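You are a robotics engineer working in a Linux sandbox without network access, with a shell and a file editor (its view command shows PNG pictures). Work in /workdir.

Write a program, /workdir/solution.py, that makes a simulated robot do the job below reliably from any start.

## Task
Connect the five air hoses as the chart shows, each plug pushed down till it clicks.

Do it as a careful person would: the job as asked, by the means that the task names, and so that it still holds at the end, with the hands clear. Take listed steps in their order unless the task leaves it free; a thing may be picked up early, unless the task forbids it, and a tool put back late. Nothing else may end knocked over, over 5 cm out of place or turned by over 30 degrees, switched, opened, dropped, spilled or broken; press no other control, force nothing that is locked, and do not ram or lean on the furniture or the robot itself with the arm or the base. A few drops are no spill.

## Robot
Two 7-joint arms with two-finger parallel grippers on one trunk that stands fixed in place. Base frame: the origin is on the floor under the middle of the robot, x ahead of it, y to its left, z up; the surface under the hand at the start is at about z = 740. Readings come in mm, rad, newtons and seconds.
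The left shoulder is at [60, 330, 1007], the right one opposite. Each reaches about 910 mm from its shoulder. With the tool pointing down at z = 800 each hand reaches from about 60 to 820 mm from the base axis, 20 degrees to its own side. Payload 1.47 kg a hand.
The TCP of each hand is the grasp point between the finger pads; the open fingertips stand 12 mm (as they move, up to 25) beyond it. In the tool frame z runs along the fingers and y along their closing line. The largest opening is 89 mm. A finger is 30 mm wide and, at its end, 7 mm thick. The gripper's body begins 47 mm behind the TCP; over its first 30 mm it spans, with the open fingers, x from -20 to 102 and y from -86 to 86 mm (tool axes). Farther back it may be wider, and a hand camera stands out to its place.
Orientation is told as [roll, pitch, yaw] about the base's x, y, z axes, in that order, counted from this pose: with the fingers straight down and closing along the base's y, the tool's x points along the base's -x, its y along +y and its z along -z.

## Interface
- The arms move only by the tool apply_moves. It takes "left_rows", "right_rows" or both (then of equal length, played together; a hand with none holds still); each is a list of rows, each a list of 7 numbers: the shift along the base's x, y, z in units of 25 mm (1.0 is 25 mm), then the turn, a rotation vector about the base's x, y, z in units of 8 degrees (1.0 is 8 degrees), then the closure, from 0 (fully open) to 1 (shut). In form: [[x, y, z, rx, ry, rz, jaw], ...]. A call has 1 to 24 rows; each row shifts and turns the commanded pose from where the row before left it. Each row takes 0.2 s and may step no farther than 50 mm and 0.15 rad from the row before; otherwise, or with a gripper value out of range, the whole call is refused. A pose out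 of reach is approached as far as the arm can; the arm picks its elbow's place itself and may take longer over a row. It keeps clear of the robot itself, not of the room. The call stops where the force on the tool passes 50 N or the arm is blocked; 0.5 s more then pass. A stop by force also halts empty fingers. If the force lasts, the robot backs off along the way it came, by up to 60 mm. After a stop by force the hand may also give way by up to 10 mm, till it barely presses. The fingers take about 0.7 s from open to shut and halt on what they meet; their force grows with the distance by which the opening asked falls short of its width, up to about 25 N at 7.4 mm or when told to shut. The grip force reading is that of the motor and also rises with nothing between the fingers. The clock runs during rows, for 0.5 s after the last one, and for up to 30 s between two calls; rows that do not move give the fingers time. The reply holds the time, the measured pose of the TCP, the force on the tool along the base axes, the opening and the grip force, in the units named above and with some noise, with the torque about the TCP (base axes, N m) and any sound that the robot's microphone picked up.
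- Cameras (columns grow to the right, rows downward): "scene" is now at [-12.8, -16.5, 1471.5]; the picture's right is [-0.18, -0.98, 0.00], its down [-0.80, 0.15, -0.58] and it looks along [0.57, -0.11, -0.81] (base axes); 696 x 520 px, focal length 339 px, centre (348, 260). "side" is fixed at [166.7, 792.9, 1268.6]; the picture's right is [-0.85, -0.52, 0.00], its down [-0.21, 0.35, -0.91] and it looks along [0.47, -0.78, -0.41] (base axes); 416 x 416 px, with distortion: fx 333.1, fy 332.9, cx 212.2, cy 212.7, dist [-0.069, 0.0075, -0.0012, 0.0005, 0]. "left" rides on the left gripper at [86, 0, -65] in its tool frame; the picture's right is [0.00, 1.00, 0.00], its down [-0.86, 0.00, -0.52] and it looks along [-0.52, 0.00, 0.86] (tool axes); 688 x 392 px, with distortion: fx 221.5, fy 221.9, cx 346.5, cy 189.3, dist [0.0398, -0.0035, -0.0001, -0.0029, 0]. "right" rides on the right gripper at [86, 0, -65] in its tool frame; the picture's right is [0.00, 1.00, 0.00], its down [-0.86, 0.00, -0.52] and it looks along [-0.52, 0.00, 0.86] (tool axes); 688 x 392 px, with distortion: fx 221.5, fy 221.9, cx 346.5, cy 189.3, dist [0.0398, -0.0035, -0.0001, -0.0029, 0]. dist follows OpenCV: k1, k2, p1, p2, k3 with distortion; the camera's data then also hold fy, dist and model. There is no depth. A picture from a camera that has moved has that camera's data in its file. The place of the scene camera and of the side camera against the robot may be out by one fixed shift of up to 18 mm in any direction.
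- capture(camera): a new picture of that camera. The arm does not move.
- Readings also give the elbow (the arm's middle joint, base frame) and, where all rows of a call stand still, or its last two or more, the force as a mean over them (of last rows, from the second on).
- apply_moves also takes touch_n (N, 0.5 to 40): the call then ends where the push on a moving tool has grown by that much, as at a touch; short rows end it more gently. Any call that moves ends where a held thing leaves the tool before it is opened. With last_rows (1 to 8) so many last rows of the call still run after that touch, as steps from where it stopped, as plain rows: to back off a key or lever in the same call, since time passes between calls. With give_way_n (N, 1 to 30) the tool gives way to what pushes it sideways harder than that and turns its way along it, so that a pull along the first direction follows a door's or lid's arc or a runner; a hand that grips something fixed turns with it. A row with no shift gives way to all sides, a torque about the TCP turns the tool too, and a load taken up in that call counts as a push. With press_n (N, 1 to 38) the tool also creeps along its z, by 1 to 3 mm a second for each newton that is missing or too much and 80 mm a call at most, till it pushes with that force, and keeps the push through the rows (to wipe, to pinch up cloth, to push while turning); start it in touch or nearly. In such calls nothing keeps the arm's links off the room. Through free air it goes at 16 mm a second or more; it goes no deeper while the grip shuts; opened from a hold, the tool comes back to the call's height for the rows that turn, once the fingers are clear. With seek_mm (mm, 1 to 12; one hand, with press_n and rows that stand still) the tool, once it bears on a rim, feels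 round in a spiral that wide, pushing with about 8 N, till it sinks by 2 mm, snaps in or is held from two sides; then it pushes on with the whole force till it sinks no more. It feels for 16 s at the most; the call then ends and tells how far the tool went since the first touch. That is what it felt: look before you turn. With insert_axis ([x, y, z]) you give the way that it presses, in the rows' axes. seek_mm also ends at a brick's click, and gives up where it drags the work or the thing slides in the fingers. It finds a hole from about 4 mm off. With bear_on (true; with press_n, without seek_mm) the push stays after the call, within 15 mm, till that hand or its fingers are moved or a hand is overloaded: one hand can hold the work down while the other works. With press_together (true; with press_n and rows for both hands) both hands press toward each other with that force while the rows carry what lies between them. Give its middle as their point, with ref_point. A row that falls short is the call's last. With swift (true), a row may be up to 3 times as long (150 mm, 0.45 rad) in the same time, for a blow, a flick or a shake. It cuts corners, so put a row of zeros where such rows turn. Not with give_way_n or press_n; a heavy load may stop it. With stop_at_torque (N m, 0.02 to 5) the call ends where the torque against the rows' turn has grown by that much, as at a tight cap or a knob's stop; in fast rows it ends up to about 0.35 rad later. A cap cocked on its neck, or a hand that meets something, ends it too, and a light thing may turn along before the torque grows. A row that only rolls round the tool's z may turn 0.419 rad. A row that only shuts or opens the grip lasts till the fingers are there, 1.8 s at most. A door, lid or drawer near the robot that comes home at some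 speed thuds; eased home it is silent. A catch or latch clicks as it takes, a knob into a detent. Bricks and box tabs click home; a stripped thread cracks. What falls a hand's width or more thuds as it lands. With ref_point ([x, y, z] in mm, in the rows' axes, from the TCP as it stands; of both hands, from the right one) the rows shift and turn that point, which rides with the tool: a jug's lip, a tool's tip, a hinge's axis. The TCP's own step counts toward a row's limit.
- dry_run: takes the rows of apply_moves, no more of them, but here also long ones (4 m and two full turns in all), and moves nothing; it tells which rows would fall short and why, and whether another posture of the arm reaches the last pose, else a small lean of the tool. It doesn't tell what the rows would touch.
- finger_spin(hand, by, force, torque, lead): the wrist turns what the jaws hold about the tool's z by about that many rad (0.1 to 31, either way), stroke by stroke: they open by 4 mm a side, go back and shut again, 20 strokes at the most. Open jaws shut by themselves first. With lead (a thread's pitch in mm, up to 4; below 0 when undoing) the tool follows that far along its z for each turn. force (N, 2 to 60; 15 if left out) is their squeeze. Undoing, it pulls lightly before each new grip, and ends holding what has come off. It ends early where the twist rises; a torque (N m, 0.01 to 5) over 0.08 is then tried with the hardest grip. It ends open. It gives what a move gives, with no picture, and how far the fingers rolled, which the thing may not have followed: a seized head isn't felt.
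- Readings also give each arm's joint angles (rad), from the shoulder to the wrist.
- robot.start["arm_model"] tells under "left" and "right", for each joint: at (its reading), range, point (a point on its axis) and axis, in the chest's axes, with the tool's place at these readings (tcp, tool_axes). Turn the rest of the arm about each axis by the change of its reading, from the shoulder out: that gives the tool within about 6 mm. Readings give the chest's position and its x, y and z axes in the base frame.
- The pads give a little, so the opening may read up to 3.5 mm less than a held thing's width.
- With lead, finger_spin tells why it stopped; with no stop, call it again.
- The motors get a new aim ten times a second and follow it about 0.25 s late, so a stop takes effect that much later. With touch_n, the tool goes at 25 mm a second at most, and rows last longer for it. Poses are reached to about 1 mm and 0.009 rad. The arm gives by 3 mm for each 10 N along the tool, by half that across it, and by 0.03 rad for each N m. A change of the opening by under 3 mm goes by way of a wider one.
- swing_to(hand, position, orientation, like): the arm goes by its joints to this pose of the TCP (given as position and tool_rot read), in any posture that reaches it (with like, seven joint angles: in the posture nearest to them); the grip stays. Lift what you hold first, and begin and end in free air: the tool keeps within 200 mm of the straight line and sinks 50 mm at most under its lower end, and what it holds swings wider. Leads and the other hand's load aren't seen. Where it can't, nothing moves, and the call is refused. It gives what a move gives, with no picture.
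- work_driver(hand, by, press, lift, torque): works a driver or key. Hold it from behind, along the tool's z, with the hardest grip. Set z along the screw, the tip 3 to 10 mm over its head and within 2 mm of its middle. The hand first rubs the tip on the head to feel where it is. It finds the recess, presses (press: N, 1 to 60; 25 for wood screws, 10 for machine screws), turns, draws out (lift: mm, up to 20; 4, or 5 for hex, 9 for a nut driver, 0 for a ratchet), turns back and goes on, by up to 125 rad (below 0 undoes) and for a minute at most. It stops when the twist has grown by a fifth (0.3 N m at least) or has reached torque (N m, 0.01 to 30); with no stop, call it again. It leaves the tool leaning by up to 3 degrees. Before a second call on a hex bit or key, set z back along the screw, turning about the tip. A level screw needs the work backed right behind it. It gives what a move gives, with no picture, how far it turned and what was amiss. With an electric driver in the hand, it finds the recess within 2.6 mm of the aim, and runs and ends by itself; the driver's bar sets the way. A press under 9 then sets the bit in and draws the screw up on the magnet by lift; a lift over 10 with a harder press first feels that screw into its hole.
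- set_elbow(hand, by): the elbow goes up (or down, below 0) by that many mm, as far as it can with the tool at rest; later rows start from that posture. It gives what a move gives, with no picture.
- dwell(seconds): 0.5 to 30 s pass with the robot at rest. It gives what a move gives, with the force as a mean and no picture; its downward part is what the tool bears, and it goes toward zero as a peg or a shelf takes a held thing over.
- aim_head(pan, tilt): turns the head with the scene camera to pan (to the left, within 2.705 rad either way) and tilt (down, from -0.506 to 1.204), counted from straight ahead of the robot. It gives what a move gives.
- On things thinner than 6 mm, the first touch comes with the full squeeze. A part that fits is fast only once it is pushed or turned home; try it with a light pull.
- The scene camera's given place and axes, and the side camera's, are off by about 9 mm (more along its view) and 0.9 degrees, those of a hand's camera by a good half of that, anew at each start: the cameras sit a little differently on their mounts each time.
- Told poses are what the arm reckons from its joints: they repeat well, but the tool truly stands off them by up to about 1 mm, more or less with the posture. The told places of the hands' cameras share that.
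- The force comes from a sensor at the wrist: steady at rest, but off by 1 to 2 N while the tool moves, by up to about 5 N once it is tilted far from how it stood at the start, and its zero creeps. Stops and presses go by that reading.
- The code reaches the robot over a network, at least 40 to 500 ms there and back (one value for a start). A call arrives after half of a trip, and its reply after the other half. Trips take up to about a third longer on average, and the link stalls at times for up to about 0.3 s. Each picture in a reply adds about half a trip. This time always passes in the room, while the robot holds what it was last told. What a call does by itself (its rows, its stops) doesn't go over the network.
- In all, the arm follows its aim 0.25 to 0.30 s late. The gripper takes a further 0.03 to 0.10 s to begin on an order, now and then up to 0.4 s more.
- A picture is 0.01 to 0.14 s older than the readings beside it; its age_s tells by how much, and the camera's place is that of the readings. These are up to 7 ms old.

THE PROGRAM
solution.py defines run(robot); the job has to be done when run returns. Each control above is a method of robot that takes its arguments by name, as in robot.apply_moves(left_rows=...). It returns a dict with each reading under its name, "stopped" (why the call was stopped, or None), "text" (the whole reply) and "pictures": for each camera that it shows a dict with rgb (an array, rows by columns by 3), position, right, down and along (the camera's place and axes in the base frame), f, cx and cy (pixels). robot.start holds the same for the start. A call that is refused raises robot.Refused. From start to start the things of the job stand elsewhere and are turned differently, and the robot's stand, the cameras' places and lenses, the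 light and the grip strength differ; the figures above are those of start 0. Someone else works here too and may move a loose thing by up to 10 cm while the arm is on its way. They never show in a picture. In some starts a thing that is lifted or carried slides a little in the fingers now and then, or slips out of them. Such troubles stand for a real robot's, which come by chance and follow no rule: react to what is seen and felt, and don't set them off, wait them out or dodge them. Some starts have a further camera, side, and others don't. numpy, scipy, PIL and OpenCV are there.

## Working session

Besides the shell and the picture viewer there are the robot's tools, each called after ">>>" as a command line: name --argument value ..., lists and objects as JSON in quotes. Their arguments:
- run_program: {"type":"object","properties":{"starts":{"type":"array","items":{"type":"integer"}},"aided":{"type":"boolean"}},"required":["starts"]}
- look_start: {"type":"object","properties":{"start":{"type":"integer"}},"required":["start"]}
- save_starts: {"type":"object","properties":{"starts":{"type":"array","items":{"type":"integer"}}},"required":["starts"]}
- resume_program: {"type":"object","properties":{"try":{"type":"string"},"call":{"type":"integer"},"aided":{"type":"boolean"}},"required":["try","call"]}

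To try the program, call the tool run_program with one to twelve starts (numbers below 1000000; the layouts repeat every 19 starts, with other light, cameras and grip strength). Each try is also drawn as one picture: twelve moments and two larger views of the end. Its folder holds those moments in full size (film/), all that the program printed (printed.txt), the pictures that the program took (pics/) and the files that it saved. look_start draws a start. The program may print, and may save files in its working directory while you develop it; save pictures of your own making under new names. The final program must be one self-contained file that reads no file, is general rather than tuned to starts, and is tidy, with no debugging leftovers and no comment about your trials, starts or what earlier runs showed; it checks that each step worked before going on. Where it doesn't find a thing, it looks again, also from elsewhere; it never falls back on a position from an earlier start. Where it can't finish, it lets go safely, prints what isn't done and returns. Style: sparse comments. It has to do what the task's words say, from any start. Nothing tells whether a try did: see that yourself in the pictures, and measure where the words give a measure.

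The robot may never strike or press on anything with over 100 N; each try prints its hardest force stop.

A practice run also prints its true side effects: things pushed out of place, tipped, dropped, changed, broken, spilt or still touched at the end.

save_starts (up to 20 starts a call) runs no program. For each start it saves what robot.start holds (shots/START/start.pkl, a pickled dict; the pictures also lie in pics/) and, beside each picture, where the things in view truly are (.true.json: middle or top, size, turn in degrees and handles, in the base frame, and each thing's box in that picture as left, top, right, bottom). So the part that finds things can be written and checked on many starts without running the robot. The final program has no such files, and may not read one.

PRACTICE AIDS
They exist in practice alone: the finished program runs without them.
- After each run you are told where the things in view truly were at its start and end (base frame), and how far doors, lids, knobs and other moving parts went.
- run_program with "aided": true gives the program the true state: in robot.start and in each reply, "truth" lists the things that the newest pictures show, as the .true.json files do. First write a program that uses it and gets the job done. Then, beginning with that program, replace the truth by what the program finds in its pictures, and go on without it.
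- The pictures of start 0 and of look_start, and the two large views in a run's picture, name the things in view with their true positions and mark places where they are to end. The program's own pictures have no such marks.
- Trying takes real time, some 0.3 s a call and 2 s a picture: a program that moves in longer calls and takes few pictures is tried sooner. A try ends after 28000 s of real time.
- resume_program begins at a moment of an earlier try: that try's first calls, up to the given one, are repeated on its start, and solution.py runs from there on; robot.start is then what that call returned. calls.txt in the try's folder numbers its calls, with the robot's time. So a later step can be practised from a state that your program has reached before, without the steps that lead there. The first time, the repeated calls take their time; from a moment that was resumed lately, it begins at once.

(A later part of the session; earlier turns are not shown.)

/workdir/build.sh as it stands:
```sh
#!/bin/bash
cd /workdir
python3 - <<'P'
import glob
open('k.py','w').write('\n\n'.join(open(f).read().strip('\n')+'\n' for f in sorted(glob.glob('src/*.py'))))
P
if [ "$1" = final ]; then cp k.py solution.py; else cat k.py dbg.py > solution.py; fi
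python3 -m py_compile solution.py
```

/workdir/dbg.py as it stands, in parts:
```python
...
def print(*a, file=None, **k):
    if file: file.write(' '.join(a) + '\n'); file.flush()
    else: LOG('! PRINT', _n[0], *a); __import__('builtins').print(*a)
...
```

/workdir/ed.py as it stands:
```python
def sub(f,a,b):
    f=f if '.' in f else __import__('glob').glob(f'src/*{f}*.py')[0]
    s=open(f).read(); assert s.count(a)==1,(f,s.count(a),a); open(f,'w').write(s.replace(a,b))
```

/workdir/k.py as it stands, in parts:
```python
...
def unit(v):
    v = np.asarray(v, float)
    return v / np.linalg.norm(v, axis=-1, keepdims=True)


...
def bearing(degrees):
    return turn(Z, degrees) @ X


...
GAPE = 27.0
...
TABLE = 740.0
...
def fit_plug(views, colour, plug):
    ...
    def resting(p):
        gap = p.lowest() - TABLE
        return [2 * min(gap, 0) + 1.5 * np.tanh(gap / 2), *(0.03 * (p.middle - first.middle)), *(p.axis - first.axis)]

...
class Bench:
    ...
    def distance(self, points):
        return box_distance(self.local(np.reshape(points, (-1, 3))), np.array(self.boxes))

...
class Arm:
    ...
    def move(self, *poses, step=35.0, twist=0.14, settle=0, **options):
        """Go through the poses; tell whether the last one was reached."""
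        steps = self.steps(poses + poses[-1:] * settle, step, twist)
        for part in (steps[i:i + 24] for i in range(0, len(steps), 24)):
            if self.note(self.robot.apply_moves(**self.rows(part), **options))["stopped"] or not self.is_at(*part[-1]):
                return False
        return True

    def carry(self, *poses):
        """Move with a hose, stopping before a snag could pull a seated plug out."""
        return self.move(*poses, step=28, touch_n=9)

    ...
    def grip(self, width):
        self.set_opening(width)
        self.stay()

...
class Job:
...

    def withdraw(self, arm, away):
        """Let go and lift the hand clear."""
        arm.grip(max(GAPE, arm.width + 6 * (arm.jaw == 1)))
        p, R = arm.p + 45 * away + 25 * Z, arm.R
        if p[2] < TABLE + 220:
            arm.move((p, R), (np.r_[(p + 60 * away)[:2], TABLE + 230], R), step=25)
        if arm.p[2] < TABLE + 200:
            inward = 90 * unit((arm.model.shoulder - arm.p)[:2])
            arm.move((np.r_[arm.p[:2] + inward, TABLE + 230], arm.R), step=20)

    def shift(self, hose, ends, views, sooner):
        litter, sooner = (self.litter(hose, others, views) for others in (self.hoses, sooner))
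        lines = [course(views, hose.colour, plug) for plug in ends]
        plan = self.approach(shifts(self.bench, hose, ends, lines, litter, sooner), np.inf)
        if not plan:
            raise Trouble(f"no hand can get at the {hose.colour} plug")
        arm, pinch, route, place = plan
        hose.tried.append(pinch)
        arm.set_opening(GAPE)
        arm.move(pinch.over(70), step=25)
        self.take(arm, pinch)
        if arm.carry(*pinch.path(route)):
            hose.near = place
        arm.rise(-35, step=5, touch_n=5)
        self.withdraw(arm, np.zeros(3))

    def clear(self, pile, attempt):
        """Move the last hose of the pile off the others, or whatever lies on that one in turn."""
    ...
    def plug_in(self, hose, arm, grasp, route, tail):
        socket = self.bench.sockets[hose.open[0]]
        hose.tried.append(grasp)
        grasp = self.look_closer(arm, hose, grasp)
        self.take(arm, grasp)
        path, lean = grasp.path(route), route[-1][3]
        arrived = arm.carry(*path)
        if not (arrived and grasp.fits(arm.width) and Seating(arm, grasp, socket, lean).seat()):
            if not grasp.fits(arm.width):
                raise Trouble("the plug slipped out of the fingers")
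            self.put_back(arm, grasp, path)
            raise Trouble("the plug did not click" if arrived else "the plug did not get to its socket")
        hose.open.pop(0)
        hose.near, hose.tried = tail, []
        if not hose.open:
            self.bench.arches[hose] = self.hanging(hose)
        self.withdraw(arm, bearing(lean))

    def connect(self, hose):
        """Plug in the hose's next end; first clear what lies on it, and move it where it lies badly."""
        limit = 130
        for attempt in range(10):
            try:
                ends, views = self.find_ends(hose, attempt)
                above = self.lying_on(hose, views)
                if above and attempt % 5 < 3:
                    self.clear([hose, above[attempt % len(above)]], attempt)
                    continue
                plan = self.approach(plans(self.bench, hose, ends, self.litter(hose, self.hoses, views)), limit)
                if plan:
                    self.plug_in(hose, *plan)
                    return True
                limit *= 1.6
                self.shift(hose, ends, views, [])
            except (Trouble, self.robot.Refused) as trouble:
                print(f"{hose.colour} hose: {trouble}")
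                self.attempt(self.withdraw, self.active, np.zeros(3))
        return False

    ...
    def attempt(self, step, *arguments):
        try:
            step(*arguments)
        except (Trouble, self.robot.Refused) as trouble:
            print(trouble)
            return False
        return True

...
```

```bash
cd /workdir && cat > e4.py <<'E'
from ed import sub
sub('f_plug','1.5 * np.tanh(gap / 2)','3 * np.tanh(gap / 2)')
sub('j_job','        limit = 130\n','        limit = 130 if len(hose.open) == 2 else 55\n')
sub('j_job','''    def withdraw(self, arm, away):
        """Let go and lift the hand clear."""
        arm.grip(max(GAPE, arm.width + 6 * (arm.jaw == 1)))
        p, R = arm.p + 45 * away + 25 * Z, arm.R
        if p[2] < TABLE + 220:
            arm.move((p, R), (np.r_[(p + 60 * away)[:2], TABLE + 230], R), step=25)
        if arm.p[2] < TABLE + 200:
            inward = 90 * unit((arm.model.shoulder - arm.p)[:2])
            arm.move((np.r_[arm.p[:2] + inward, TABLE + 230], arm.R), step=20)
''','''    def withdraw(self, arm, lean=None):
        """Let go and lift the hand clear, out from under the hoses that stand."""
        arm.grip(max(GAPE, arm.width + 6 * (arm.jaw == 1)))
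        p, R = arm.p, arm.R
        if lean is None:
            p, away = p + 25 * Z, bearing(self.bench.front) * (self.bench.distance(p)[0] < 130)
        else:
            away = bearing(lean)
        if p[2] < TABLE + 195:
            arm.move((p, R), (p + 45 * away + 25 * Z, R), (np.r_[(p + 105 * away)[:2], TABLE + 230], R), step=25)
        if arm.p[2] < TABLE + 200:
            inward = 90 * unit((arm.model.shoulder - arm.p)[:2])
            arm.carry((np.r_[arm.p[:2] + inward, TABLE + 230], arm.R))
''')
sub('j_job','''        self.withdraw(arm, np.zeros(3))''','''        self.withdraw(arm)''')
sub('j_job','self.withdraw(arm, bearing(lean))','self.withdraw(arm, lean)')
sub('j_job','self.attempt(self.withdraw, self.active, np.zeros(3))','self.attempt(self.withdraw, self.active)')
E
python3 e4.py && ./build.sh && python3 -c "print([(s,s%19) for s in (950,952,957,958,961,962,963,965,966,967)])"
```

```text
[(950, 0), (952, 2), (957, 7), (958, 8), (961, 11), (962, 12), (963, 13), (965, 15), (966, 16), (967, 17)]
```

>>> run_program --starts '[950,952,957,958,961,962,963,965,966,967]'

```text
start 950: the program ran to its end; ended at 778 s after 341 calls; force stops 0; side effects: none; picture: runs/022_start950/film.png
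truly, at the start (base frame, mm): white air hose middle [556.0, 119.0, 744.0]; white hose plug middle [561.0, 274.0, 748.0], turned 178.0 degrees; white hose plug middle [551.0, -37.0, 748.0], turned 178.0 degrees; green air hose middle [578.0, -290.0, 744.0]; green hose plug middle [566.0, -135.0, 748.0], turned -176.0 degrees; green hose plug middle [589.0, -445.0, 748.0], turned -176.0 degrees; red air hose middle [512.0, -330.0, 744.0]; red hose plug middle [513.0, -175.0, 748.0], turned 180.0 degrees; red hose plug middle [510.0, -486.0, 748.0], turned 180.0 degrees; blue air hose middle [426.0, 40.0, 744.0]; blue hose plug middle [477.0, 187.0, 748.0], turned 161.0 degrees; blue hose plug middle [375.0, -107.0, 748.0], turned 161.0 degrees; yellow air hose middle [463.0, -207.0, 744.0]; yellow hose plug middle [454.0, -52.0, 748.0], turned -176.0 degrees; yellow hose plug middle [472.0, -362.0, 748.0], turned -176.0 degrees
truly, at the end (base frame, mm): white air hose middle [652.0, 43.0, 877.0]; white hose plug middle [665.0, 112.0, 810.0], turned -31.0 degrees; white hose plug middle [628.0, -8.0, 783.0], turned -147.0 degrees; green air hose middle [656.0, -134.0, 854.0]; green hose plug middle [628.0, -54.0, 782.0], turned 166.0 degrees; green hose plug middle [695.0, -200.0, 776.0], turned -122.0 degrees; red air hose middle [664.0, -59.0, 859.0]; red hose plug middle [695.0, -10.0, 776.0], turned -12.0 degrees; red hose plug middle [628.0, -100.0, 782.0], turned 33.0 degrees; blue air hose middle [659.0, -221.0, 855.0]; blue hose plug middle [629.0, -146.0, 783.0], turned 58.0 degrees; blue hose plug middle [695.0, -295.0, 776.0], turned -153.0 degrees; yellow air hose middle [671.0, -137.0, 858.0]; yellow hose plug middle [695.0, -105.0, 776.0], turned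 -15.0 degrees; yellow hose plug middle [628.0, -192.0, 782.0], turned 100.0 degrees

start 952: the program ran to its end; ended at 1377 s after 607 calls; force stops 0; side effects: none; picture: runs/022_start952/film.png
truly, at the start (base frame, mm): white air hose middle [618.0, 236.0, 744.0]; white hose plug middle [616.0, 392.0, 748.0], turned -180.0 degrees; white hose plug middle [618.0, 81.0, 748.0], turned -179.0 degrees; green air hose middle [628.0, -172.0, 744.0]; green hose plug middle [622.0, -17.0, 748.0], turned 178.0 degrees; green hose plug middle [637.0, -328.0, 748.0], turned 6.0 degrees; red air hose middle [454.0, -124.0, 744.0]; red hose plug middle [412.0, 26.0, 748.0], turned -164.0 degrees; red hose plug middle [495.0, -274.0, 748.0], turned -164.0 degrees; blue air hose middle [555.0, 208.0, 744.0]; blue hose plug middle [530.0, 362.0, 748.0], turned -171.0 degrees; blue hose plug middle [581.0, 55.0, 748.0], turned -171.0 degrees; yellow air hose middle [584.0, -11.0, 747.0]; yellow hose plug middle [505.0, 123.0, 748.0], turned 27.0 degrees; yellow hose plug middle [660.0, -146.0, 748.0], turned -135.0 degrees
truly, at the end (base frame, mm): white air hose middle [701.0, 192.0, 877.0]; white hose plug middle [715.0, 263.0, 811.0], turned -12.0 degrees; white hose plug middle [679.0, 142.0, 783.0], turned 167.0 degrees; green air hose middle [705.0, 17.0, 854.0]; green hose plug middle [678.0, 96.0, 782.0], turned 145.0 degrees; green hose plug middle [745.0, -50.0, 776.0], turned -120.0 degrees; red air hose middle [714.0, 87.0, 860.0]; red hose plug middle [745.0, 140.0, 776.0], turned -22.0 degrees; red hose plug middle [678.0, 49.0, 782.0], turned 54.0 degrees; blue air hose middle [708.0, -71.0, 855.0]; blue hose plug middle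 [678.0, 4.0, 782.0], turned 103.0 degrees; blue hose plug middle [745.0, -145.0, 776.0], turned 147.0 degrees; yellow air hose middle [720.0, 18.0, 857.0]; yellow hose plug middle [745.0, 45.0, 776.0], turned -19.0 degrees; yellow hose plug middle [678.0, -42.0, 782.0], turned 147.0 degrees
blue hose: the plug did not click
blue hose: the plug did not get to its socket
blue hose: the plug did not get to its socket
blue hose: the plug did not click

start 957: the program ran to its end; ended at 803 s after 363 calls; force stops 0; side effects: none; picture: runs/022_start957/film.png
truly, at the start (base frame, mm): white air hose middle [612.0, 150.0, 744.0]; white hose plug middle [607.0, 305.0, 748.0], turned -178.0 degrees; white hose plug middle [617.0, -6.0, 748.0], turned -179.0 degrees; green air hose middle [611.0, -256.0, 744.0]; green hose plug middle [610.0, -100.0, 748.0], turned -180.0 degrees; green hose plug middle [610.0, -411.0, 748.0], turned -180.0 degrees; red air hose middle [476.0, -142.0, 744.0]; red hose plug middle [448.0, 11.0, 748.0], turned -169.0 degrees; red hose plug middle [504.0, -295.0, 748.0], turned -169.0 degrees; blue air hose middle [523.0, 166.0, 744.0]; blue hose plug middle [508.0, 320.0, 748.0], turned -175.0 degrees; blue hose plug middle [537.0, 11.0, 748.0], turned 7.0 degrees; yellow air hose middle [531.0, 25.0, 747.0]; yellow hose plug middle [603.0, 159.0, 749.0], turned 162.0 degrees; yellow hose plug middle [500.0, -126.0, 748.0], turned -4.0 degrees
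truly, at the end (base frame, mm): white air hose middle [697.0, 92.0, 876.0]; white hose plug middle [715.0, 163.0, 810.0], turned -21.0 degrees; white hose plug middle [678.0, 42.0, 783.0], turned 81.0 degrees; green air hose middle [708.0, -81.0, 855.0]; green hose plug middle [678.0, -4.0, 782.0], turned 175.0 degrees; green hose plug middle [745.0, -150.0, 776.0], turned -122.0 degrees; red air hose middle [713.0, -10.0, 859.0]; red hose plug middle [745.0, 40.0, 776.0], turned -20.0 degrees; red hose plug middle [678.0, -50.0, 782.0], turned 40.0 degrees; blue air hose middle [709.0, -172.0, 854.0]; blue hose plug middle [678.0, -96.0, 783.0], turned 56.0 degrees; blue hose plug middle [745.0, -245.0, 776.0], turned -152.0 degrees; yellow air hose middle [719.0, -84.0, 857.0]; yellow hose plug middle [745.0, -55.0, 776.0], turned -36.0 degrees; yellow hose plug middle [678.0, -142.0, 783.0], turned 79.0 degrees

start 958: the program ran to its end; ended at 712 s after 372 calls; force stops 0; side effects: none; picture: runs/022_start958/film.png
truly, at the start (base frame, mm): white air hose middle [616.0, 253.0, 744.0]; white hose plug middle [627.0, 408.0, 748.0], turned 176.0 degrees; white hose plug middle [604.0, 98.0, 748.0], turned 176.0 degrees; green air hose middle [621.0, -195.0, 744.0]; green hose plug middle [596.0, -42.0, 748.0], turned -171.0 degrees; green hose plug middle [646.0, -349.0, 748.0], turned -170.0 degrees; red air hose middle [469.0, -52.0, 744.0]; red hose plug middle [423.0, 96.0, 748.0], turned 13.0 degrees; red hose plug middle [516.0, -200.0, 748.0], turned -163.0 degrees; blue air hose middle [506.0, 238.0, 744.0]; blue hose plug middle [458.0, 386.0, 748.0], turned -162.0 degrees; blue hose plug middle [555.0, 91.0,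 748.0], turned -162.0 degrees; yellow air hose middle [478.0, 50.0, 746.0]; yellow hose plug middle [487.0, 205.0, 748.0], turned 2.0 degrees; yellow hose plug middle [452.0, -104.0, 748.0], turned -171.0 degrees
truly, at the end (base frame, mm): white air hose middle [698.0, 193.0, 876.0]; white hose plug middle [715.0, 263.0, 811.0], turned -21.0 degrees; white hose plug middle [678.0, 142.0, 782.0], turned 123.0 degrees; green air hose middle [705.0, 17.0, 854.0]; green hose plug middle [678.0, 96.0, 782.0], turned 149.0 degrees; green hose plug middle [745.0, -50.0, 777.0], turned -119.0 degrees; red air hose middle [714.0, 90.0, 859.0]; red hose plug middle [745.0, 140.0, 776.0], turned -22.0 degrees; red hose plug middle [678.0, 50.0, 782.0], turned 46.0 degrees; blue air hose middle [708.0, -71.0, 854.0]; blue hose plug middle [745.0, -145.0, 776.0], turned 30.0 degrees; blue hose plug middle [678.0, 4.0, 782.0], turned -123.0 degrees; yellow air hose middle [720.0, 13.0, 857.0]; yellow hose plug middle [745.0, 45.0, 776.0], turned -18.0 degrees; yellow hose plug middle [678.0, -42.0, 782.0], turned 43.0 degrees

start 961: the program ran to its end; ended at 742 s after 373 calls; force stops 0; side effects: none; picture: runs/022_start961/film.png
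truly, at the start (base frame, mm): white air hose middle [519.0, 291.0, 744.0]; white hose plug middle [516.0, 446.0, 748.0], turned -179.0 degrees; white hose plug middle [520.0, 135.0, 748.0], turned -179.0 degrees; green air hose middle [513.0, -91.0, 744.0]; green hose plug middle [499.0, 64.0, 748.0], turned -175.0 degrees; green hose plug middle [527.0, -246.0, 748.0], turned -174.0 degrees; red air hose middle [354.0, -64.0, 744.0]; red hose plug middle [344.0, 91.0, 748.0], turned -176.0 degrees; red hose plug middle [364.0, -220.0, 748.0], turned -176.0 degrees; blue air hose middle [414.0, 268.0, 744.0]; blue hose plug middle [386.0, 421.0, 748.0], turned -168.0 degrees; blue hose plug middle [443.0, 116.0, 748.0], turned -169.0 degrees; yellow air hose middle [417.0, 189.0, 747.0]; yellow hose plug middle [416.0, 344.0, 748.0], turned -160.0 degrees; yellow hose plug middle [418.0, 33.0, 748.0], turned 1.0 degrees
truly, at the end (base frame, mm): white air hose middle [601.0, 241.0, 875.0]; white hose plug middle [615.0, 313.0, 810.0], turned -19.0 degrees; white hose plug middle [578.0, 191.0, 782.0], turned 150.0 degrees; green air hose middle [617.0, 73.0, 855.0]; green hose plug middle [578.0, 146.0, 782.0], turned 49.0 degrees; green hose plug middle [645.0, 0.0, 776.0], turned -122.0 degrees; red air hose middle [615.0, 138.0, 860.0]; red hose plug middle [645.0, 189.0, 777.0], turned -22.0 degrees; red hose plug middle [579.0, 100.0, 782.0], turned 54.0 degrees; blue air hose middle [609.0, -22.0, 854.0]; blue hose plug middle [578.0, 54.0, 782.0], turned 76.0 degrees; blue hose plug middle [645.0, -95.0, 776.0], turned -171.0 degrees; yellow air hose middle [621.0, 68.0, 856.0]; yellow hose plug middle [578.0, 8.0, 782.0], turned 70.0 degrees; yellow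 hose plug middle [645.0, 95.0, 776.0], turned -121.0 degrees

start 962: the program ran to its end; ended at 682 s after 336 calls; force stops 0; side effects: none; picture: runs/022_start962/film.png
truly, at the start (base frame, mm): white air hose middle [525.0, 134.0, 744.0]; white hose plug middle [541.0, 288.0, 748.0], turned 174.0 degrees; white hose plug middle [508.0, -21.0, 748.0], turned 174.0 degrees; green air hose middle [515.0, -295.0, 744.0]; green hose plug middle [513.0, -140.0, 748.0], turned -179.0 degrees; green hose plug middle [516.0, -451.0, 748.0], turned -179.0 degrees; red air hose middle [369.0, -242.0, 744.0]; red hose plug middle [371.0, -87.0, 748.0], turned 0.0 degrees; red hose plug middle [365.0, -398.0, 748.0], turned 178.0 degrees; blue air hose middle [436.0, 108.0, 744.0]; blue hose plug middle [421.0, 263.0, 748.0], turned -178.0 degrees; blue hose plug middle [451.0, -47.0, 748.0], turned -175.0 degrees; yellow air hose middle [367.0, -67.0, 746.0]; yellow hose plug middle [317.0, 76.0, 748.0], turned 34.0 degrees; yellow hose plug middle [356.0, -217.0, 748.0], turned -178.0 degrees
truly, at the end (base frame, mm): white air hose middle [606.0, 92.0, 875.0]; white hose plug middle [616.0, 163.0, 810.0], turned -8.0 degrees; white hose plug middle [579.0, 42.0, 782.0], turned -171.0 degrees; green air hose middle [602.0, -85.0, 854.0]; green hose plug middle [578.0, -4.0, 782.0], turned 166.0 degrees; green hose plug middle [645.0, -150.0, 777.0], turned -120.0 degrees; red air hose middle [613.0, -9.0, 861.0]; red hose plug middle [646.0, 40.0, 777.0], turned -28.0 degrees; red hose plug middle [579.0, -50.0, 782.0], turned 42.0 degrees; blue air hose middle [608.0, -172.0, 854.0]; blue hose plug middle [578.0, -96.0, 782.0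], turned 58.0 degrees; blue hose plug middle [645.0, -245.0, 777.0], turned -162.0 degrees; yellow air hose middle [620.0, -88.0, 858.0]; yellow hose plug middle [645.0, -55.0, 776.0], turned -19.0 degrees; yellow hose plug middle [578.0, -142.0, 782.0], turned 81.0 degrees

start 963: the program ran to its end; ended at 719 s after 521 calls; force stops 0; side effects: none; picture: runs/022_start963/film.png
truly, at the start (base frame, mm): white air hose middle [572.0, 206.0, 744.0]; white hose plug middle [586.0, 361.0, 748.0], turned 175.0 degrees; white hose plug middle [557.0, 51.0, 748.0], turned 175.0 degrees; green air hose middle [563.0, -175.0, 744.0]; green hose plug middle [559.0, -19.0, 748.0], turned -178.0 degrees; green hose plug middle [567.0, -330.0, 748.0], turned -178.0 degrees; red air hose middle [500.0, -214.0, 744.0]; red hose plug middle [511.0, -59.0, 748.0], turned 176.0 degrees; red hose plug middle [488.0, -369.0, 748.0], turned 176.0 degrees; blue air hose middle [430.0, 178.0, 744.0]; blue hose plug middle [424.0, 333.0, 748.0], turned -178.0 degrees; blue hose plug middle [435.0, 22.0, 748.0], turned -178.0 degrees; yellow air hose middle [476.0, -24.0, 744.0]; yellow hose plug middle [477.0, 132.0, 748.0], turned -180.0 degrees; yellow hose plug middle [475.0, -180.0, 748.0], turned 180.0 degrees
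truly, at the end (base frame, mm): white air hose middle [655.0, 143.0, 875.0]; white hose plug middle [666.0, 213.0, 810.0], turned -20.0 degrees; white hose plug middle [628.0, 92.0, 782.0], turned 177.0 degrees; green air hose middle [655.0, -35.0, 854.0]; green hose plug middle [628.0, 45.0, 782.0], turned 147.0 degrees; green hose plug middle [695.0, -100.0, 776.0], turned -122.0 degrees; red air hose middle [663.0, 40.0, 860.0]; red hose plug middle [695.0, 90.0, 777.0], turned -3.0 degrees; red hose plug middle [629.0, 0.0, 782.0], turned 80.0 degrees; blue air hose middle [657.0, -122.0, 854.0]; blue hose plug middle [628.0, -46.0, 782.0], turned 75.0 degrees; blue hose plug middle [695.0, -195.0, 776.0], turned -156.0 degrees; yellow air hose middle [669.0, -36.0, 858.0]; yellow hose plug middle [695.0, -5.0, 777.0], turned -12.0 degrees; yellow hose plug middle [628.0, -92.0, 783.0], turned 72.0 degrees

start 965: the program ran to its end; ended at 631 s after 334 calls; force stops 0; side effects: none; picture: runs/022_start965/film.png
truly, at the start (base frame, mm): white air hose middle [556.0, 278.0, 744.0]; white hose plug middle [549.0, 433.0, 748.0], turned -177.0 degrees; white hose plug middle [562.0, 122.0, 748.0], turned -177.0 degrees; green air hose middle [506.0, -98.0, 747.0]; green hose plug middle [441.0, 43.0, 748.0], turned 24.0 degrees; green hose plug middle [565.0, -242.0, 748.0], turned -160.0 degrees; red air hose middle [497.0, -107.0, 744.0]; red hose plug middle [512.0, 48.0, 748.0], turned -4.0 degrees; red hose plug middle [499.0, -262.0, 748.0], turned -171.0 degrees; blue air hose middle [488.0, 317.0, 744.0]; blue hose plug middle [482.0, 473.0, 748.0], turned -178.0 degrees; blue hose plug middle [495.0, 162.0, 748.0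], turned -178.0 degrees; yellow air hose middle [459.0, 99.0, 751.0]; yellow hose plug middle [474.0, 251.0, 748.0], turned 1.0 degrees; yellow hose plug middle [394.0, -36.0, 749.0], turned 154.0 degrees
truly, at the end (base frame, mm): white air hose middle [651.0, 244.0, 876.0]; white hose plug middle [665.0, 313.0, 810.0], turned -32.0 degrees; white hose plug middle [629.0, 192.0, 782.0], turned -170.0 degrees; green air hose middle [664.0, 74.0, 856.0]; green hose plug middle [628.0, 146.0, 782.0], turned 124.0 degrees; green hose plug middle [695.0, 0.0, 777.0], turned -129.0 degrees; red air hose middle [664.0, 139.0, 859.0]; red hose plug middle [695.0, 190.0, 776.0], turned -23.0 degrees; red hose plug middle [628.0, 100.0, 782.0], turned 57.0 degrees; blue air hose middle [658.0, -22.0, 854.0]; blue hose plug middle [628.0, 54.0, 783.0], turned 75.0 degrees; blue hose plug middle [695.0, -95.0, 776.0], turned -169.0 degrees; yellow air hose middle [670.0, 67.0, 856.0]; yellow hose plug middle [628.0, 8.0, 782.0], turned 136.0 degrees; yellow hose plug middle [695.0, 95.0, 776.0], turned -163.0 degrees

start 966: the program ran to its end; ended at 586 s after 335 calls; force stops 0; side effects: none; picture: runs/022_start966/film.png
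truly, at the start (base frame, mm): white air hose middle [549.0, 209.0, 744.0]; white hose plug middle [551.0, 364.0, 748.0], turned 179.0 degrees; white hose plug middle [546.0, 53.0, 748.0], turned 179.0 degrees; green air hose middle [587.0, -229.0, 744.0]; green hose plug middle [562.0, -76.0, 748.0], turned -171.0 degrees; green hose plug middle [612.0, -383.0, 748.0], turned -170.0 degrees; red air hose middle [517.0, -194.0, 744.0]; red hose plug middle [512.0, -39.0, 748.0], turned -178.0 degrees; red hose plug middle [521.0, -350.0, 748.0], turned -178.0 degrees; blue air hose middle [436.0, 144.0, 744.0]; blue hose plug middle [450.0, 299.0, 748.0], turned 175.0 degrees; blue hose plug middle [422.0, -11.0, 748.0], turned 175.0 degrees; yellow air hose middle [472.0, 49.0, 744.0]; yellow hose plug middle [467.0, 205.0, 748.0], turned -178.0 degrees; yellow hose plug middle [476.0, -106.0, 748.0], turned -178.0 degrees
truly, at the end (base frame, mm): white air hose middle [651.0, 144.0, 877.0]; white hose plug middle [665.0, 213.0, 810.0], turned -22.0 degrees; white hose plug middle [629.0, 92.0, 783.0], turned 171.0 degrees; green air hose middle [655.0, -30.0, 855.0]; green hose plug middle [628.0, 46.0, 782.0], turned 154.0 degrees; green hose plug middle [695.0, -100.0, 776.0], turned -114.0 degrees; red air hose middle [663.0, 42.0, 860.0]; red hose plug middle [695.0, 90.0, 776.0], turned -20.0 degrees; red hose plug middle [628.0, 0.0, 782.0], turned 57.0 degrees; blue air hose middle [656.0, -121.0, 853.0]; blue hose plug middle [628.0, -46.0, 782.0], turned 91.0 degrees; blue hose plug middle [695.0, -195.0, 776.0], turned -158.0 degrees; yellow air hose middle [667.0, -33.0, 856.0]; yellow hose plug middle [695.0, -5.0, 776.0], turned -29.0 degrees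; yellow hose plug middle [628.0, -92.0, 782.0], turned 75.0 degrees

start 967: the program ran to its end; ended at 713 s after 362 calls; force stops 0; side effects: none; picture: runs/022_start967/film.png
truly, at the start (base frame, mm): white air hose middle [621.0, 246.0, 744.0]; white hose plug middle [642.0, 400.0, 748.0], turned 172.0 degrees; white hose plug middle [599.0, 92.0, 748.0], turned 172.0 degrees; green air hose middle [613.0, -178.0, 744.0]; green hose plug middle [609.0, -23.0, 748.0], turned -178.0 degrees; green hose plug middle [616.0, -334.0, 748.0], turned -178.0 degrees; red air hose middle [470.0, -54.0, 744.0]; red hose plug middle [450.0, 100.0, 748.0], turned -171.0 degrees; red hose plug middle [490.0, -208.0, 748.0], turned -172.0 degrees; blue air hose middle [540.0, 179.0, 744.0]; blue hose plug middle [531.0, 335.0, 748.0], turned -178.0 degrees; blue hose plug middle [549.0, 24.0, 748.0], turned -179.0 degrees; yellow air hose middle [530.0, 105.0, 747.0]; yellow hose plug middle [588.0, 248.0, 748.0], turned -53.0 degrees; yellow hose plug middle [494.0, -46.0, 748.0], turned 173.0 degrees
truly, at the end (base frame, mm): white air hose middle [701.0, 194.0, 876.0]; white hose plug middle [715.0, 263.0, 810.0], turned -26.0 degrees; white hose plug middle [678.0, 142.0, 783.0], turned -151.0 degrees; green air hose middle [703.0, 17.0, 855.0]; green hose plug middle [678.0, 96.0, 782.0], turned 154.0 degrees; green hose plug middle [745.0, -50.0, 777.0], turned -110.0 degrees; red air hose middle [713.0, 91.0, 860.0]; red hose plug middle [745.0, 140.0, 776.0], turned -21.0 degrees; red hose plug middle [679.0, 50.0, 782.0], turned 42.0 degrees; blue air hose middle [707.0, -72.0, 853.0]; blue hose plug middle [678.0, 4.0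, 782.0], turned 58.0 degrees; blue hose plug middle [745.0, -145.0, 776.0], turned -157.0 degrees; yellow air hose middle [719.0, 14.0, 858.0]; yellow hose plug middle [745.0, 45.0, 777.0], turned -29.0 degrees; yellow hose plug middle [678.0, -42.0, 783.0], turned 59.0 degrees
```

```bash
cd /workdir; cp -r src src_v6; ./S 022 952 150 500 175 | grep -v '^> seat\|look_closer'; grep -c ' dry ' runs/022_*/log.txt; grep ' dry ' runs/022_start963/log.txt | sed -n '8,12p;60,62p' | cut -c1-210
```

```text
< seat True
< find_ends (530,363,748 w101 d-2 m.98) (580,56,747 w-80 d-0 m.97)
PLAN l Grasp (0, 0) (580,56,747 w-80 d-0 m.97) cost 29.65 128.76 [[592,8,819,-135,52],[603,-45,826,-190,90],[745,-144,811,-190,90]]
< seat False
> put_back 198
! PRINT 201 blue hose: the plug did not click
< find_ends (610,24,758 w134 d45 m.98)
NOPLAN 2.82 130
> shift 212 blue['blue', '3']
PLAN l Pinch (1, 0) (610,24,758 w134 d45 m.98) cost 57.56 57.56 [[474,84,796,144,57],[474,84,779,144,57]]
< find_ends (567,38,750 w145 d18 m.98)
NOPLAN 2.30 208.00
> shift 240 blue['blue', '3']
PLAN l Pinch (2, 0) (567,38,750 w145 d18 m.98) cost 46.16 46.16 [[511,79,793,145,57],[511,79,786,145,57]]
< find_ends (583,43,753 w143 d29 m.99)
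PLAN r Grasp (-25, 0) (583,43,753 w143 d29 m.99) cost 239.32 249.86 [[438,276,820,143,57],[604,-245,826,180,90],[745,-144,811,180,90]]
> put_back 271
! PRINT 274 blue hose: the plug did not get to its socket
< find_ends (576,46,751 w147 d23 m.98)
PLAN r Grasp (-25, 0) (576,46,751 w147 d23 m.98) cost 306.12 317.57 [[438,201,820,147,57],[604,-245,826,180,90],[745,-144,811,180,90]]
> put_back 295
! PRINT 298 blue hose: the plug did not get to its socket
< find_ends (573,48,751 w146 d22 m.98)
NOPLAN 3.98 332.80
> shift 318 blue['blue', '3']
PLAN r Pinch (1, 0) (573,48,751 w146 d22 m.98) cost 78.72 78.72 [[532,85,791,145,57],[532,85,782,145,57]]
< find_ends (584,43,754 w152 d33 m.98)
PLAN r Grasp (0, 0) (584,43,754 w152 d33 m.98) cost 230.13 230.94 [[438,276,820,152,57],[604,-245,826,180,90],[745,-144,811,180,90]]
< seat False
> put_back 372
! PRINT 376 blue hose: the plug did not click
< find_ends (590,59,748 w130 d3 m.98) (546,-202,747 w-159 d-0 m.98)
NOPLAN 6.01 532.48
> shift 384 blue['blue', '3']
PLAN r Pinch (2, 0) (546,-202,747 w-159 d-0 m.98) cost 43.85 43.85 [[450,-276,789,-113,57],[450,-276,785,-113,57]]
< find_ends (446,-282,748 w-117 d-1 m.98) (568,-0,747 w68 d0 m.97)
PLAN r Grasp (0, 0) (446,-282,748 w-117 d-1 m.98) cost 23.48 23.48 [[439,-249,820,-117,57],[604,-195,826,-160,90],[745,-144,811,-160,90]]
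< seat True
< find_ends (574,18,754 w158 d32 m.98)
PLAN r Grasp (0, 0) (574,18,754 w158 d32 m.98) cost 14.14 14.14 [[590,-14,827,169,69],[603,-45,832,180,90],[678,5,817,180,90]]
< seat True
< find_ends (412,26,748 w106 d-1 m.98) (494,-272,748 w-74 d-1 m.98)
PLAN l Grasp (0, 0) (412,26,748 w106 d-1 m.98) cost 23.89 23.89 [[438,126,820,106,57],[603,141,826,160,90],[746,141,811,160,90]]
< seat True
< find_ends (568,-10,753 w-132 d30 m.98)
PLAN l Grasp (0, 0) (568,-10,753 w-132 d30 m.98) cost 6.92 6.92 [[587,21,826,-156,67],[603,51,832,-180,90],[678,51,817,-180,90]]
< seat True
runs/022_start950/log.txt:1
runs/022_start952/log.txt:3
runs/022_start957/log.txt:4
runs/022_start958/log.txt:3
runs/022_start961/log.txt:1
runs/022_start962/log.txt:1
runs/022_start963/log.txt:65
runs/022_start965/log.txt:2
runs/022_start966/log.txt:3
runs/022_start967/log.txt:4
  189 dry right hand would fall short: row 1 (row 1: the arm would meet the other arm; short by 51.0 mm and 0.0 rad; another posture of the arm reaches the last pose)
  191 dry right hand would fall short: row 1 (row 1: the arm would meet the other arm; short by 8.0 mm and 0.0 rad; another posture of the arm reaches the last pose)
  192 dry right hand would fall short: row 1 (row 1: the arm would meet the other arm; short by 8.0 mm and 0.0 rad; another posture of the arm reaches the last pose)
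  194 dry right hand would fall short: row 1 (row 1: the arm would meet the other arm; short by 93.0 mm and 0.0 rad; another posture of the arm reaches the last pose)
  195 dry right hand would fall short: row 1 (row 1: the arm would meet the other arm; short by 93.0 mm and 0.0 rad; another posture of the arm reaches the last pose)
  368 dry right hand would fall short: row 8, 9, 10, 11, 12, 13 (row 8: the arm would meet the other arm; short by 13.0 mm and 0.035 rad; another posture of the arm reaches the last pose)
  370 dry right hand would fall short: row 9, 10, 11 (row 9: the arm would meet the other arm; short by 29.0 mm and 0.192 rad; another posture of the arm reaches the last pose)
  372 dry right hand would fall short: row 8, 9, 10, 11 (row 8: the arm would meet the other arm; short by 6.0 mm and 0.035 rad; another posture of the arm reaches the last pose)
```

```bash
cd /workdir && F='s/\] \[[-0-9.]+(,[-0-9.]+){6}\]/]/'; ./L 022 952 160 202 f | sed -E "$F" | cut -c1-190 | awk 'NR<24 || NR>36'; echo; ./L 022 963 168 190 f | cut -c1-200 | head -24; grep -c REFUSED runs/022_start963/log.txt;  ./V 22 952 2 1 205 210 236 262
```

```text
  162 ap l 337.00 [576.8,304.7,970.3] [0.0,0.08,0.0] [-0.2,0.3,-0.3] w 88.80
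< find_ends Plug([530.2,363.0,748.2] way 101 dip -2 m 0.98) Plug([580.5,56.7,747.9] way -80 dip -0 m 0.97)
> lying_on 163 blue['blue', '3']
  164 sw l 342.50 [576.7,79.5,970.1] [0.0,1.0,1.74] [-0.3,-0.1,0.5] w 88.80
PLAN left Grasp (0, 0) Plug([580.5,56.7,747.9] way -80 dip -0 m 0.97) cost 29.65 128.76 [[592,8,819,-135,52],[603,-45,826,-190,90],[745,-144,811,-190,90]] tail [645.9,42.0,750.0]
> look_closer 165 blue['blue', '3']
  166 ap l 345.00 [485.8,103.6,835.0] [0.0,1.0,1.74] [-0.1,-0.4,0.0] w 39.50
  168 ap l 347.20 [575.0,93.7,813.8] [-0.01,1.0,1.73] [0.1,-0.5,0.0] w 39.50
< look_closer Plug([585.2,56.6,748.3] way -81 dip -1 m 0.99)
  170 ap l 349.40 [580.9,80.2,796.5] [0.0,1.02,1.74] [-0.5,-0.1,0.2] w 26.50
  171 ap l 351.90 [582.4,80.3,767.5] [-0.0,1.02,1.74] [-0.2,-0.3,0.1] w 26.50 8
  172 ap l 353.20 [582.3,80.6,767.6] [0.0,1.02,1.74] [-0.3,-0.6,0.4] w 16.00
  173 ap l 364.00 [631.2,-74.2,840.5] [0.0,-0.58,-0.18] [-0.1,-0.5,0.0] w 16.00 9
  174 ap l 369.50 [726.6,-140.2,830.8] [-0.0,-0.57,-0.17] [-0.3,-0.2,-0.4] w 16.00 9
  175 ap l 371.40 [725.2,-142.3,818.5] [0.0,-0.57,-0.18] [0.2,-0.4,0.0] w 16.00 h [-0.7,-1.2,32.5] T [80.0,50.0,10.0]
> seat 175
  176 ap l 373.80 [726.2,-140.9,811.4] [0.0,-0.58,-0.17] [-0.1,-0.3,1.2] w 16.00 5 h [0.3,0.2,25.5] T [50.0,-10.0,-10.0]  TOUCH
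  177 ap l 380.20 [731.0,-138.1,805.4] [-0.01,-0.58,-0.17] [-0.1,-0.5,0.8] w 16.00 8 4 h [5.2,2.7,19.6] T [60.0,0.0,10.0]  it sank and bears again, or is held from two sides
> push 177
  178 ap l 382.20 [726.9,-139.2,805.0] [0.01,-0.59,-0.18] [3.1,1.5,2.5] w 15.50 h [1.3,2.0,19.3] T [180.0,-130.0,80.0]
  179 ap l 383.90 [726.5,-139.3,804.2] [0.0,-0.58,-0.17] [2.5,4.7,5.0] w 15.50 h [0.7,1.9,18.3] T [240.0,-150.0,110.0]
  180 ap l 385.40 [726.2,-140.3,803.3] [0.01,-0.58,-0.17] [1.8,7.8,7.1] w 16.00 h [0.4,1.0,17.4] T [340.0,-170.0,170.0]
  181 ap l 386.90 [726.1,-139.7,802.7] [-0.0,-0.58,-0.17] [2.6,7.0,8.6] w 16.00 h [0.3,1.2,16.8] T [330.0,-280.0,170.0]
  195 ap l 408.50 [724.1,-139.1,795.5] [-0.0,-0.59,-0.17] [15.3,-1.1,17.8] w 16.00 h [-1.5,1.8,9.9] T [280.0,-310.0,20.0]
  196 ap l 410.00 [724.3,-139.3,795.5] [0.0,-0.58,-0.18] [8.2,4.5,22.2] w 16.00 h [-1.5,1.8,9.6] T [290.0,-410.0,160.0]
  197 ap l 411.60 [724.3,-139.2,795.5] [0.0,-0.58,-0.18] [18.8,0.3,18.6] w 16.00 h [-1.5,1.9,9.6] T [280.0,-520.0,60.0]
  198 ap l 415.30 [724.8,-138.8,796.1] [-0.0,-0.53,-0.17] [1.5,1.8,4.7] w 16.00 h [-2.0,2.4,9.3] T [120.0,-80.0,70.0]
< seat False
> put_back 198
  199 ap l 416.90 [724.4,-138.3,796.5] [-0.0,-0.53,-0.18] [3.2,0.1,-0.4] w 15.50 11 h [-2.5,2.8,9.6] T [80.0,50.0,40.0]  TOUCH
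  200 ap l 418.40 [724.2,-138.6,796.7] [0.01,-0.52,-0.18] [1.4,1.4,-0.1] w 15.50 9 h [-2.7,2.8,9.8] T [90.0,90.0,30.0]  TOUCH
  201 ap l 419.90 [725.3,-138.4,796.8] [-0.0,-0.53,-0.18] [4.7,-0.5,-0.8] w 15.50 6 h [-1.6,2.7,9.9] T [100.0,-20.0,60.0]  TOUCH
! PRINT 201 blue hose: the plug did not click
  202 ap l 421.60 [725.2,-138.6,796.6] [-0.0,-0.52,-0.18] [0.1,-0.6,0.2] w 26.80 h [-1.8,2.5,9.6] T [70.0,50.0,0.0]

  168 sw r 300.40 [435.2,30.5,970.2] [-0.0,0.0,1.61] [0.79,0.17,-0.03,1.83,0.0,1.15,2.29] [-0.2,0.0,-0.7] w 26.80
PLAN right Pinch (2, 0) Plug([435.9,23.4,748.6] way -88 dip -3 m 0.98) cost 12.07 12.07 [[458,-144,789,-86,57],[458,-144,785,-86,57]] tail [448.2,1.3,750.0]
  170 ap r 302.40 [436.4,30.1,835.8] [0.0,-0.01,1.61] [0.78,0.33,-0.02,2.01,0.02,0.79,2.28] [0.4,0.0,-0.8] w 26.80
  171 ap r 304.00 [435.2,30.8,796.8] [0.0,0.0,1.61] [0.78,0.41,-0.02,2.03,0.01,0.71,2.29] [0.2,0.1,-0.6] w 26.80
  172 ap r 306.20 [435.8,30.6,766.4] [-0.0,-0.0,1.62] [0.78,0.47,-0.02,2.04,0.01,0.62,2.28] [0.2,0.2,-0.6] w 26.80 8
  173 ap r 307.20 [435.8,30.6,766.4] [-0.0,-0.0,1.62] [0.78,0.47,-0.02,2.04,0.01,0.62,2.28] [0.0,0.1,-0.7] w 16.00
  174 ap r 316.60 [458.2,-143.7,802.3] [0.0,0.0,1.64] [0.56,0.18,-0.12,2.35,0.04,0.61,1.91] [0.0,0.1,-0.8] w 16.00 9
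  175 ap r 318.60 [458.5,-144.1,767.1] [0.0,0.0,1.64] [0.55,0.27,-0.11,2.36,0.06,0.51,1.9] [-0.1,0.4,-0.5] w 16.00 5
  176 ap r 319.60 [458.5,-144.1,768.4] [0.0,0.0,1.64] [0.55,0.27,-0.11,2.36,0.06,0.52,1.9] [-0.2,0.3,-0.6] w 26.40
  177 ap r 322.00 [458.1,-143.8,969.4] [0.0,0.0,1.64] [0.55,-0.1,-0.11,2.14,-0.01,1.1,1.95] [-0.1,-0.1,-1.0] w 26.40
> find_ends 177 blue['blue', '3']
  178 dry right hand would fall short: row 1 (row 1: joint 7 at its end (1 is at the shoulder); short by 26.0 mm and 0.175 rad; no clear posture reaches the last pose from here; it does with the tool 
  REFUSED swing_to it found no way there; nothing moved
  179 dry right hand would fall short: row 1 (row 1: joint 7 at its end (1 is at the shoulder); short by 24.0 mm and 0.157 rad; no clear posture reaches the last pose from here; it does with the tool 
  REFUSED swing_to it found no way there; nothing moved
  180 dry right hand would fall short: row 1 (row 1: the arm would meet the robot's body; short by 39.0 mm and 0.244 rad; no clear posture reaches the last pose from here; it does with the tool turned
  REFUSED swing_to it found no way there; nothing moved
  181 dry right hand would fall short: row 1 (row 1: the arm would meet the robot's body; short by 60.0 mm and 0.367 rad; no clear posture reaches the last pose from here)
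  REFUSED swing_to it found no way there; nothing moved
  182 dry right hand would fall short: row 1 (row 1: the arm would meet the robot's body; short by 70.0 mm and 0.419 rad; no clear posture reaches the last pose from here; it does with the tool turned
  REFUSED swing_to it found no way there; nothing moved
  185 ap r 327.90 [439.4,-63.7,970.3] [-0.0,0.08,0.0] [-1.29,-1.06,1.31,1.89,1.0,1.71,3.01] [-0.2,0.1,-0.4] w 88.40
< find_ends Plug([459.2,-151.8,748.1] way -86 dip 1 m 0.98) Plug([436.4,158.3,748.3] way 96 dip -2 m 0.95)
> lying_on 186 blue['blue', '3']
7
```

View /workdir/v/a.png

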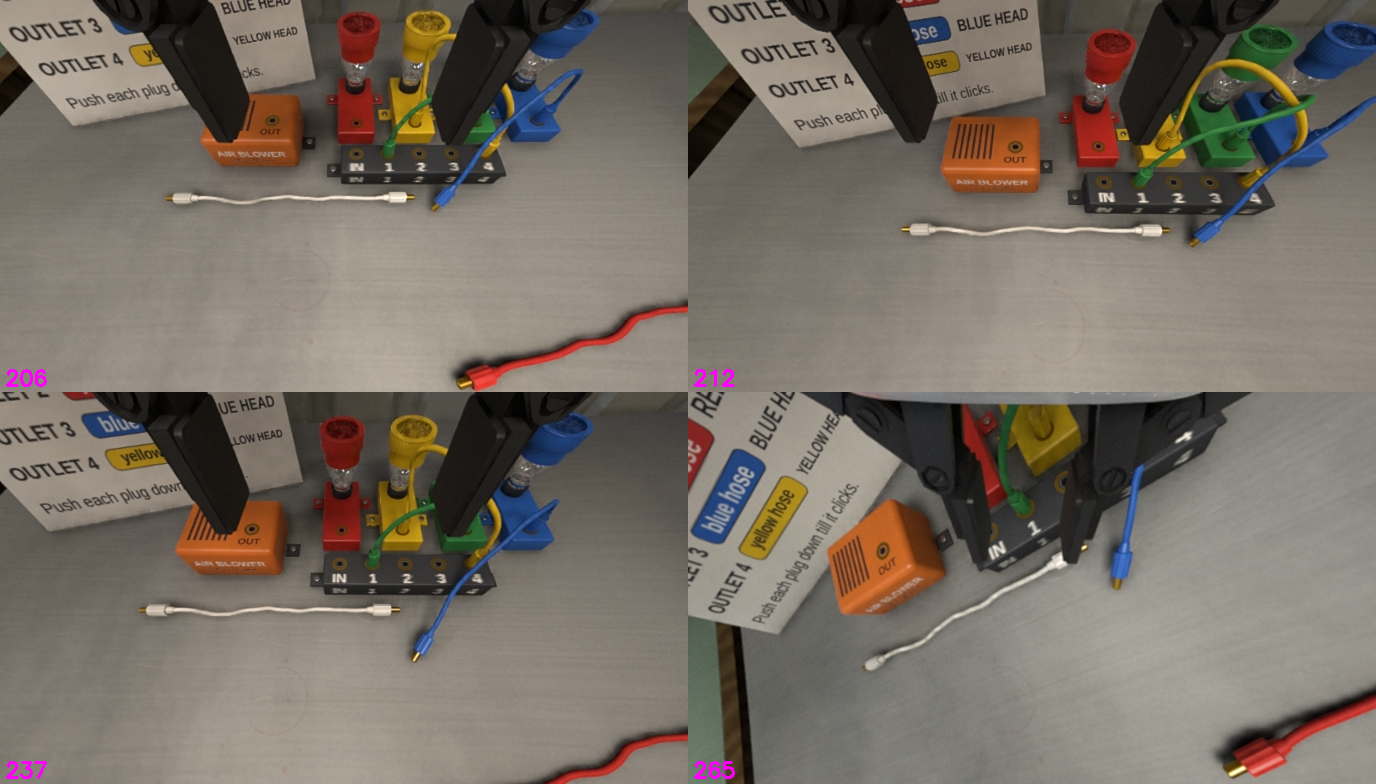

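```bash
cd /workdir && cat P probe3.py; cat src/b_kin.py; grep -n "def grip_anew" -A16 src_v4/i_seat.py; grep -n "def seat" -A14 src_v4/i_seat.py
```

```text
#!/bin/bash
# P run start call : build a seating probe
./build.sh final; python3 - "$@" >> solution.py <<'Q'
import sys,re,pickle,numpy as np,k
from ast import literal_eval as E
r,s,c=sys.argv[1:4]; d=f'runs/{int(r):03d}_start{s}'; L=open(d+'/log.txt').read().split('\n')
i=L.index(f'> seat {c}'); held=E(next(l for l in L[i::-1] if l.startswith('< take')).split('held ')[1])
route=E(re.search(r'\[\[.*\]\]',next(l for l in L[i::-1] if l.startswith('PLAN')))[0])
S=pickle.load(open(d+'/cal.pkl','rb'))[1]; so=min(S.values(),key=lambda p:k.norm(p[:2]-route[-1][:2]))
print(f'\nHELD,SOCKET,LEAN={held},{so.tolist()},{k.Bench(S).leans[np.argmin(abs(k.wrap(k.Bench(S).leans-route[-1][3])))]}')
Q
cat probe3.py >> solution.py


class _G:
    fits = Grasp.fits
def run(robot):
    np.set_printoptions(precision=1, suppress=True)
    state = dict(robot.start)
    hand = next(h for h in SIDE if 10 < state[h + "_grip_width"] < 20)
    arm = Arm.__new__(Arm); arm.robot, arm.hand, arm.state, arm.jaw, arm.snaps = robot, hand, state, 1.0, 0
    g = _G(); g.held = np.array(HELD); socket = np.array(SOCKET)
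    note = arm.note
    def show(r):
        note(r); p, R = arm.p, arm.R
        t = [f"{np.array(x['centre']) - socket} t{x.get('tilt')} ih{(x['centre'] - p) @ R - 3 * IN_HAND[:, 0]}" for x in r.get("truth") or [] if "plug" in x["name"] and norm(x["centre"] - p - R @ g.held) < 22]
        print(" ".join(f"h{p + R @ g.held - socket} F{arm.reading('wrist_force')} {t[0] if t else ''} {r.get('heard') or ''}".split()))
        return r
    arm.note = show
    robot.capture(camera=hand)
    print(Seating(arm, g, socket, LEAN).seat())
class Kinematics:
    """One arm's chain of joints, to judge beforehand what it can reach."""

    def __init__(self, start, hand):
        model = start["arm_model"][hand]
        chest, axes = np.array(start["chest position"]), np.array(start["chest axes"])
        self.at = np.array(model["at"])
        self.low, self.high = np.array(model["range"]).T
        self.points = chest + np.array(model["point"]) @ axes
        self.axes = unit(np.array(model["axis"]) @ axes)
        self.tcp = chest + np.array(model["tcp"]) @ axes
        self.tool = (np.array(model["tool_axes"]) @ axes).T
        self.shoulder, self.side = self.points[0], SIDE[hand]
        self.low[3] = 0.62

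    def forward(self, q):
        R, t = np.eye(3), np.zeros(3)
        points, axes = np.empty((7, 3)), np.empty((7, 3))
        for i in range(7):
            points[i], axes[i] = R @ self.points[i] + t, R @ self.axes[i]
            R = R @ spin(self.axes[i] * (q[i] - self.at[i]))
            t = points[i] - R @ self.points[i]
        return R @ self.tcp + t, R @ self.tool, points, axes

    def solve(self, p, R, q, steps=40, margin=0.06):
        """Joint angles near q that give the pose with the elbow high, or None."""
        q = np.array(q, float)
        low, high = self.low + margin, self.high - margin
        for i in range(steps):
            at, R_at, points, axes = self.forward(q)
            error = np.r_[(p - at) / 300, cv2.Rodrigues(R @ R_at.T)[0].ravel()]
            size = norm(error)
            if size < 0.003 and i >= steps // 3:
                return q
            J = np.r_[np.cross(axes, at - points).T / 300, axes.T]
            lift = np.zeros(7)
            if i < steps // 3:
                lift[:3] = np.cross(axes[:3], points[3] - points[:3])[:, 2] / 400
            error *= min(1, 0.5 / max(size, 1e-9))
            for _ in range(2):
                step = lift + J.T @ np.linalg.solve(J @ J.T + 4e-4 * np.eye(6), error - J @ lift)
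                stuck = ((q <= low) & (step < 0)) | ((q >= high) & (step > 0))
                if not stuck.any():
                    break
                J[:, stuck], lift[stuck] = 0, 0
            q = np.clip(q + step * min(1, 0.6 / max(abs(step).max(), 1e-9)), low, high)
        return None

    def postures(self, p, R):
        """The ways of reaching a pose, with the wrist wound one way or the other."""
        swing = -self.side * np.radians(heading(p - 150 * R[:, 2] - self.shoulder))
        found = []
        for wind in (-2, 2):
            q = self.solve(p, R, [swing, 0.3, 0, 1.7, 0, 1.4, wind], 30)
            if q is not None and abs(q[0]) < 2.3 and all(norm(q - other) > 1.5 for other in found):
                found.append(q)
        return found

    def follow(self, poses, q):
        for p, R in poses:
            q_next = self.solve(p, R, q, 9)
            if q_next is None or abs(q_next - q).max() > 1.6:
                return None
            q = q_next
        return q
41:    def grip_anew(self):
42-        self.arm.grip(21)
43-        self.grasp.held = hold(10)
44-        self.arm.move(self.pose(17.5), step=3, settle=1)
45-        self.arm.grip(0)
46-        return self.grasp.fits(self.arm.width)
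47-
48-    def holds(self):
49-        """Whether the plug resists a light pull."""
50-        self.arm.rise(8, step=1, touch_n=8)
51-        return self.load < -6 and self.height < 14
52-
53-    def seat(self):
54-        if self.enter() and not self.push() and self.height > 8 and self.grip_anew():
55-            self.push()
56-        return self.clicked or self.holds()
53:    def seat(self):
54-        if self.enter() and not self.push() and self.height > 8 and self.grip_anew():
55-            self.push()
56-        return self.clicked or self.holds()
```

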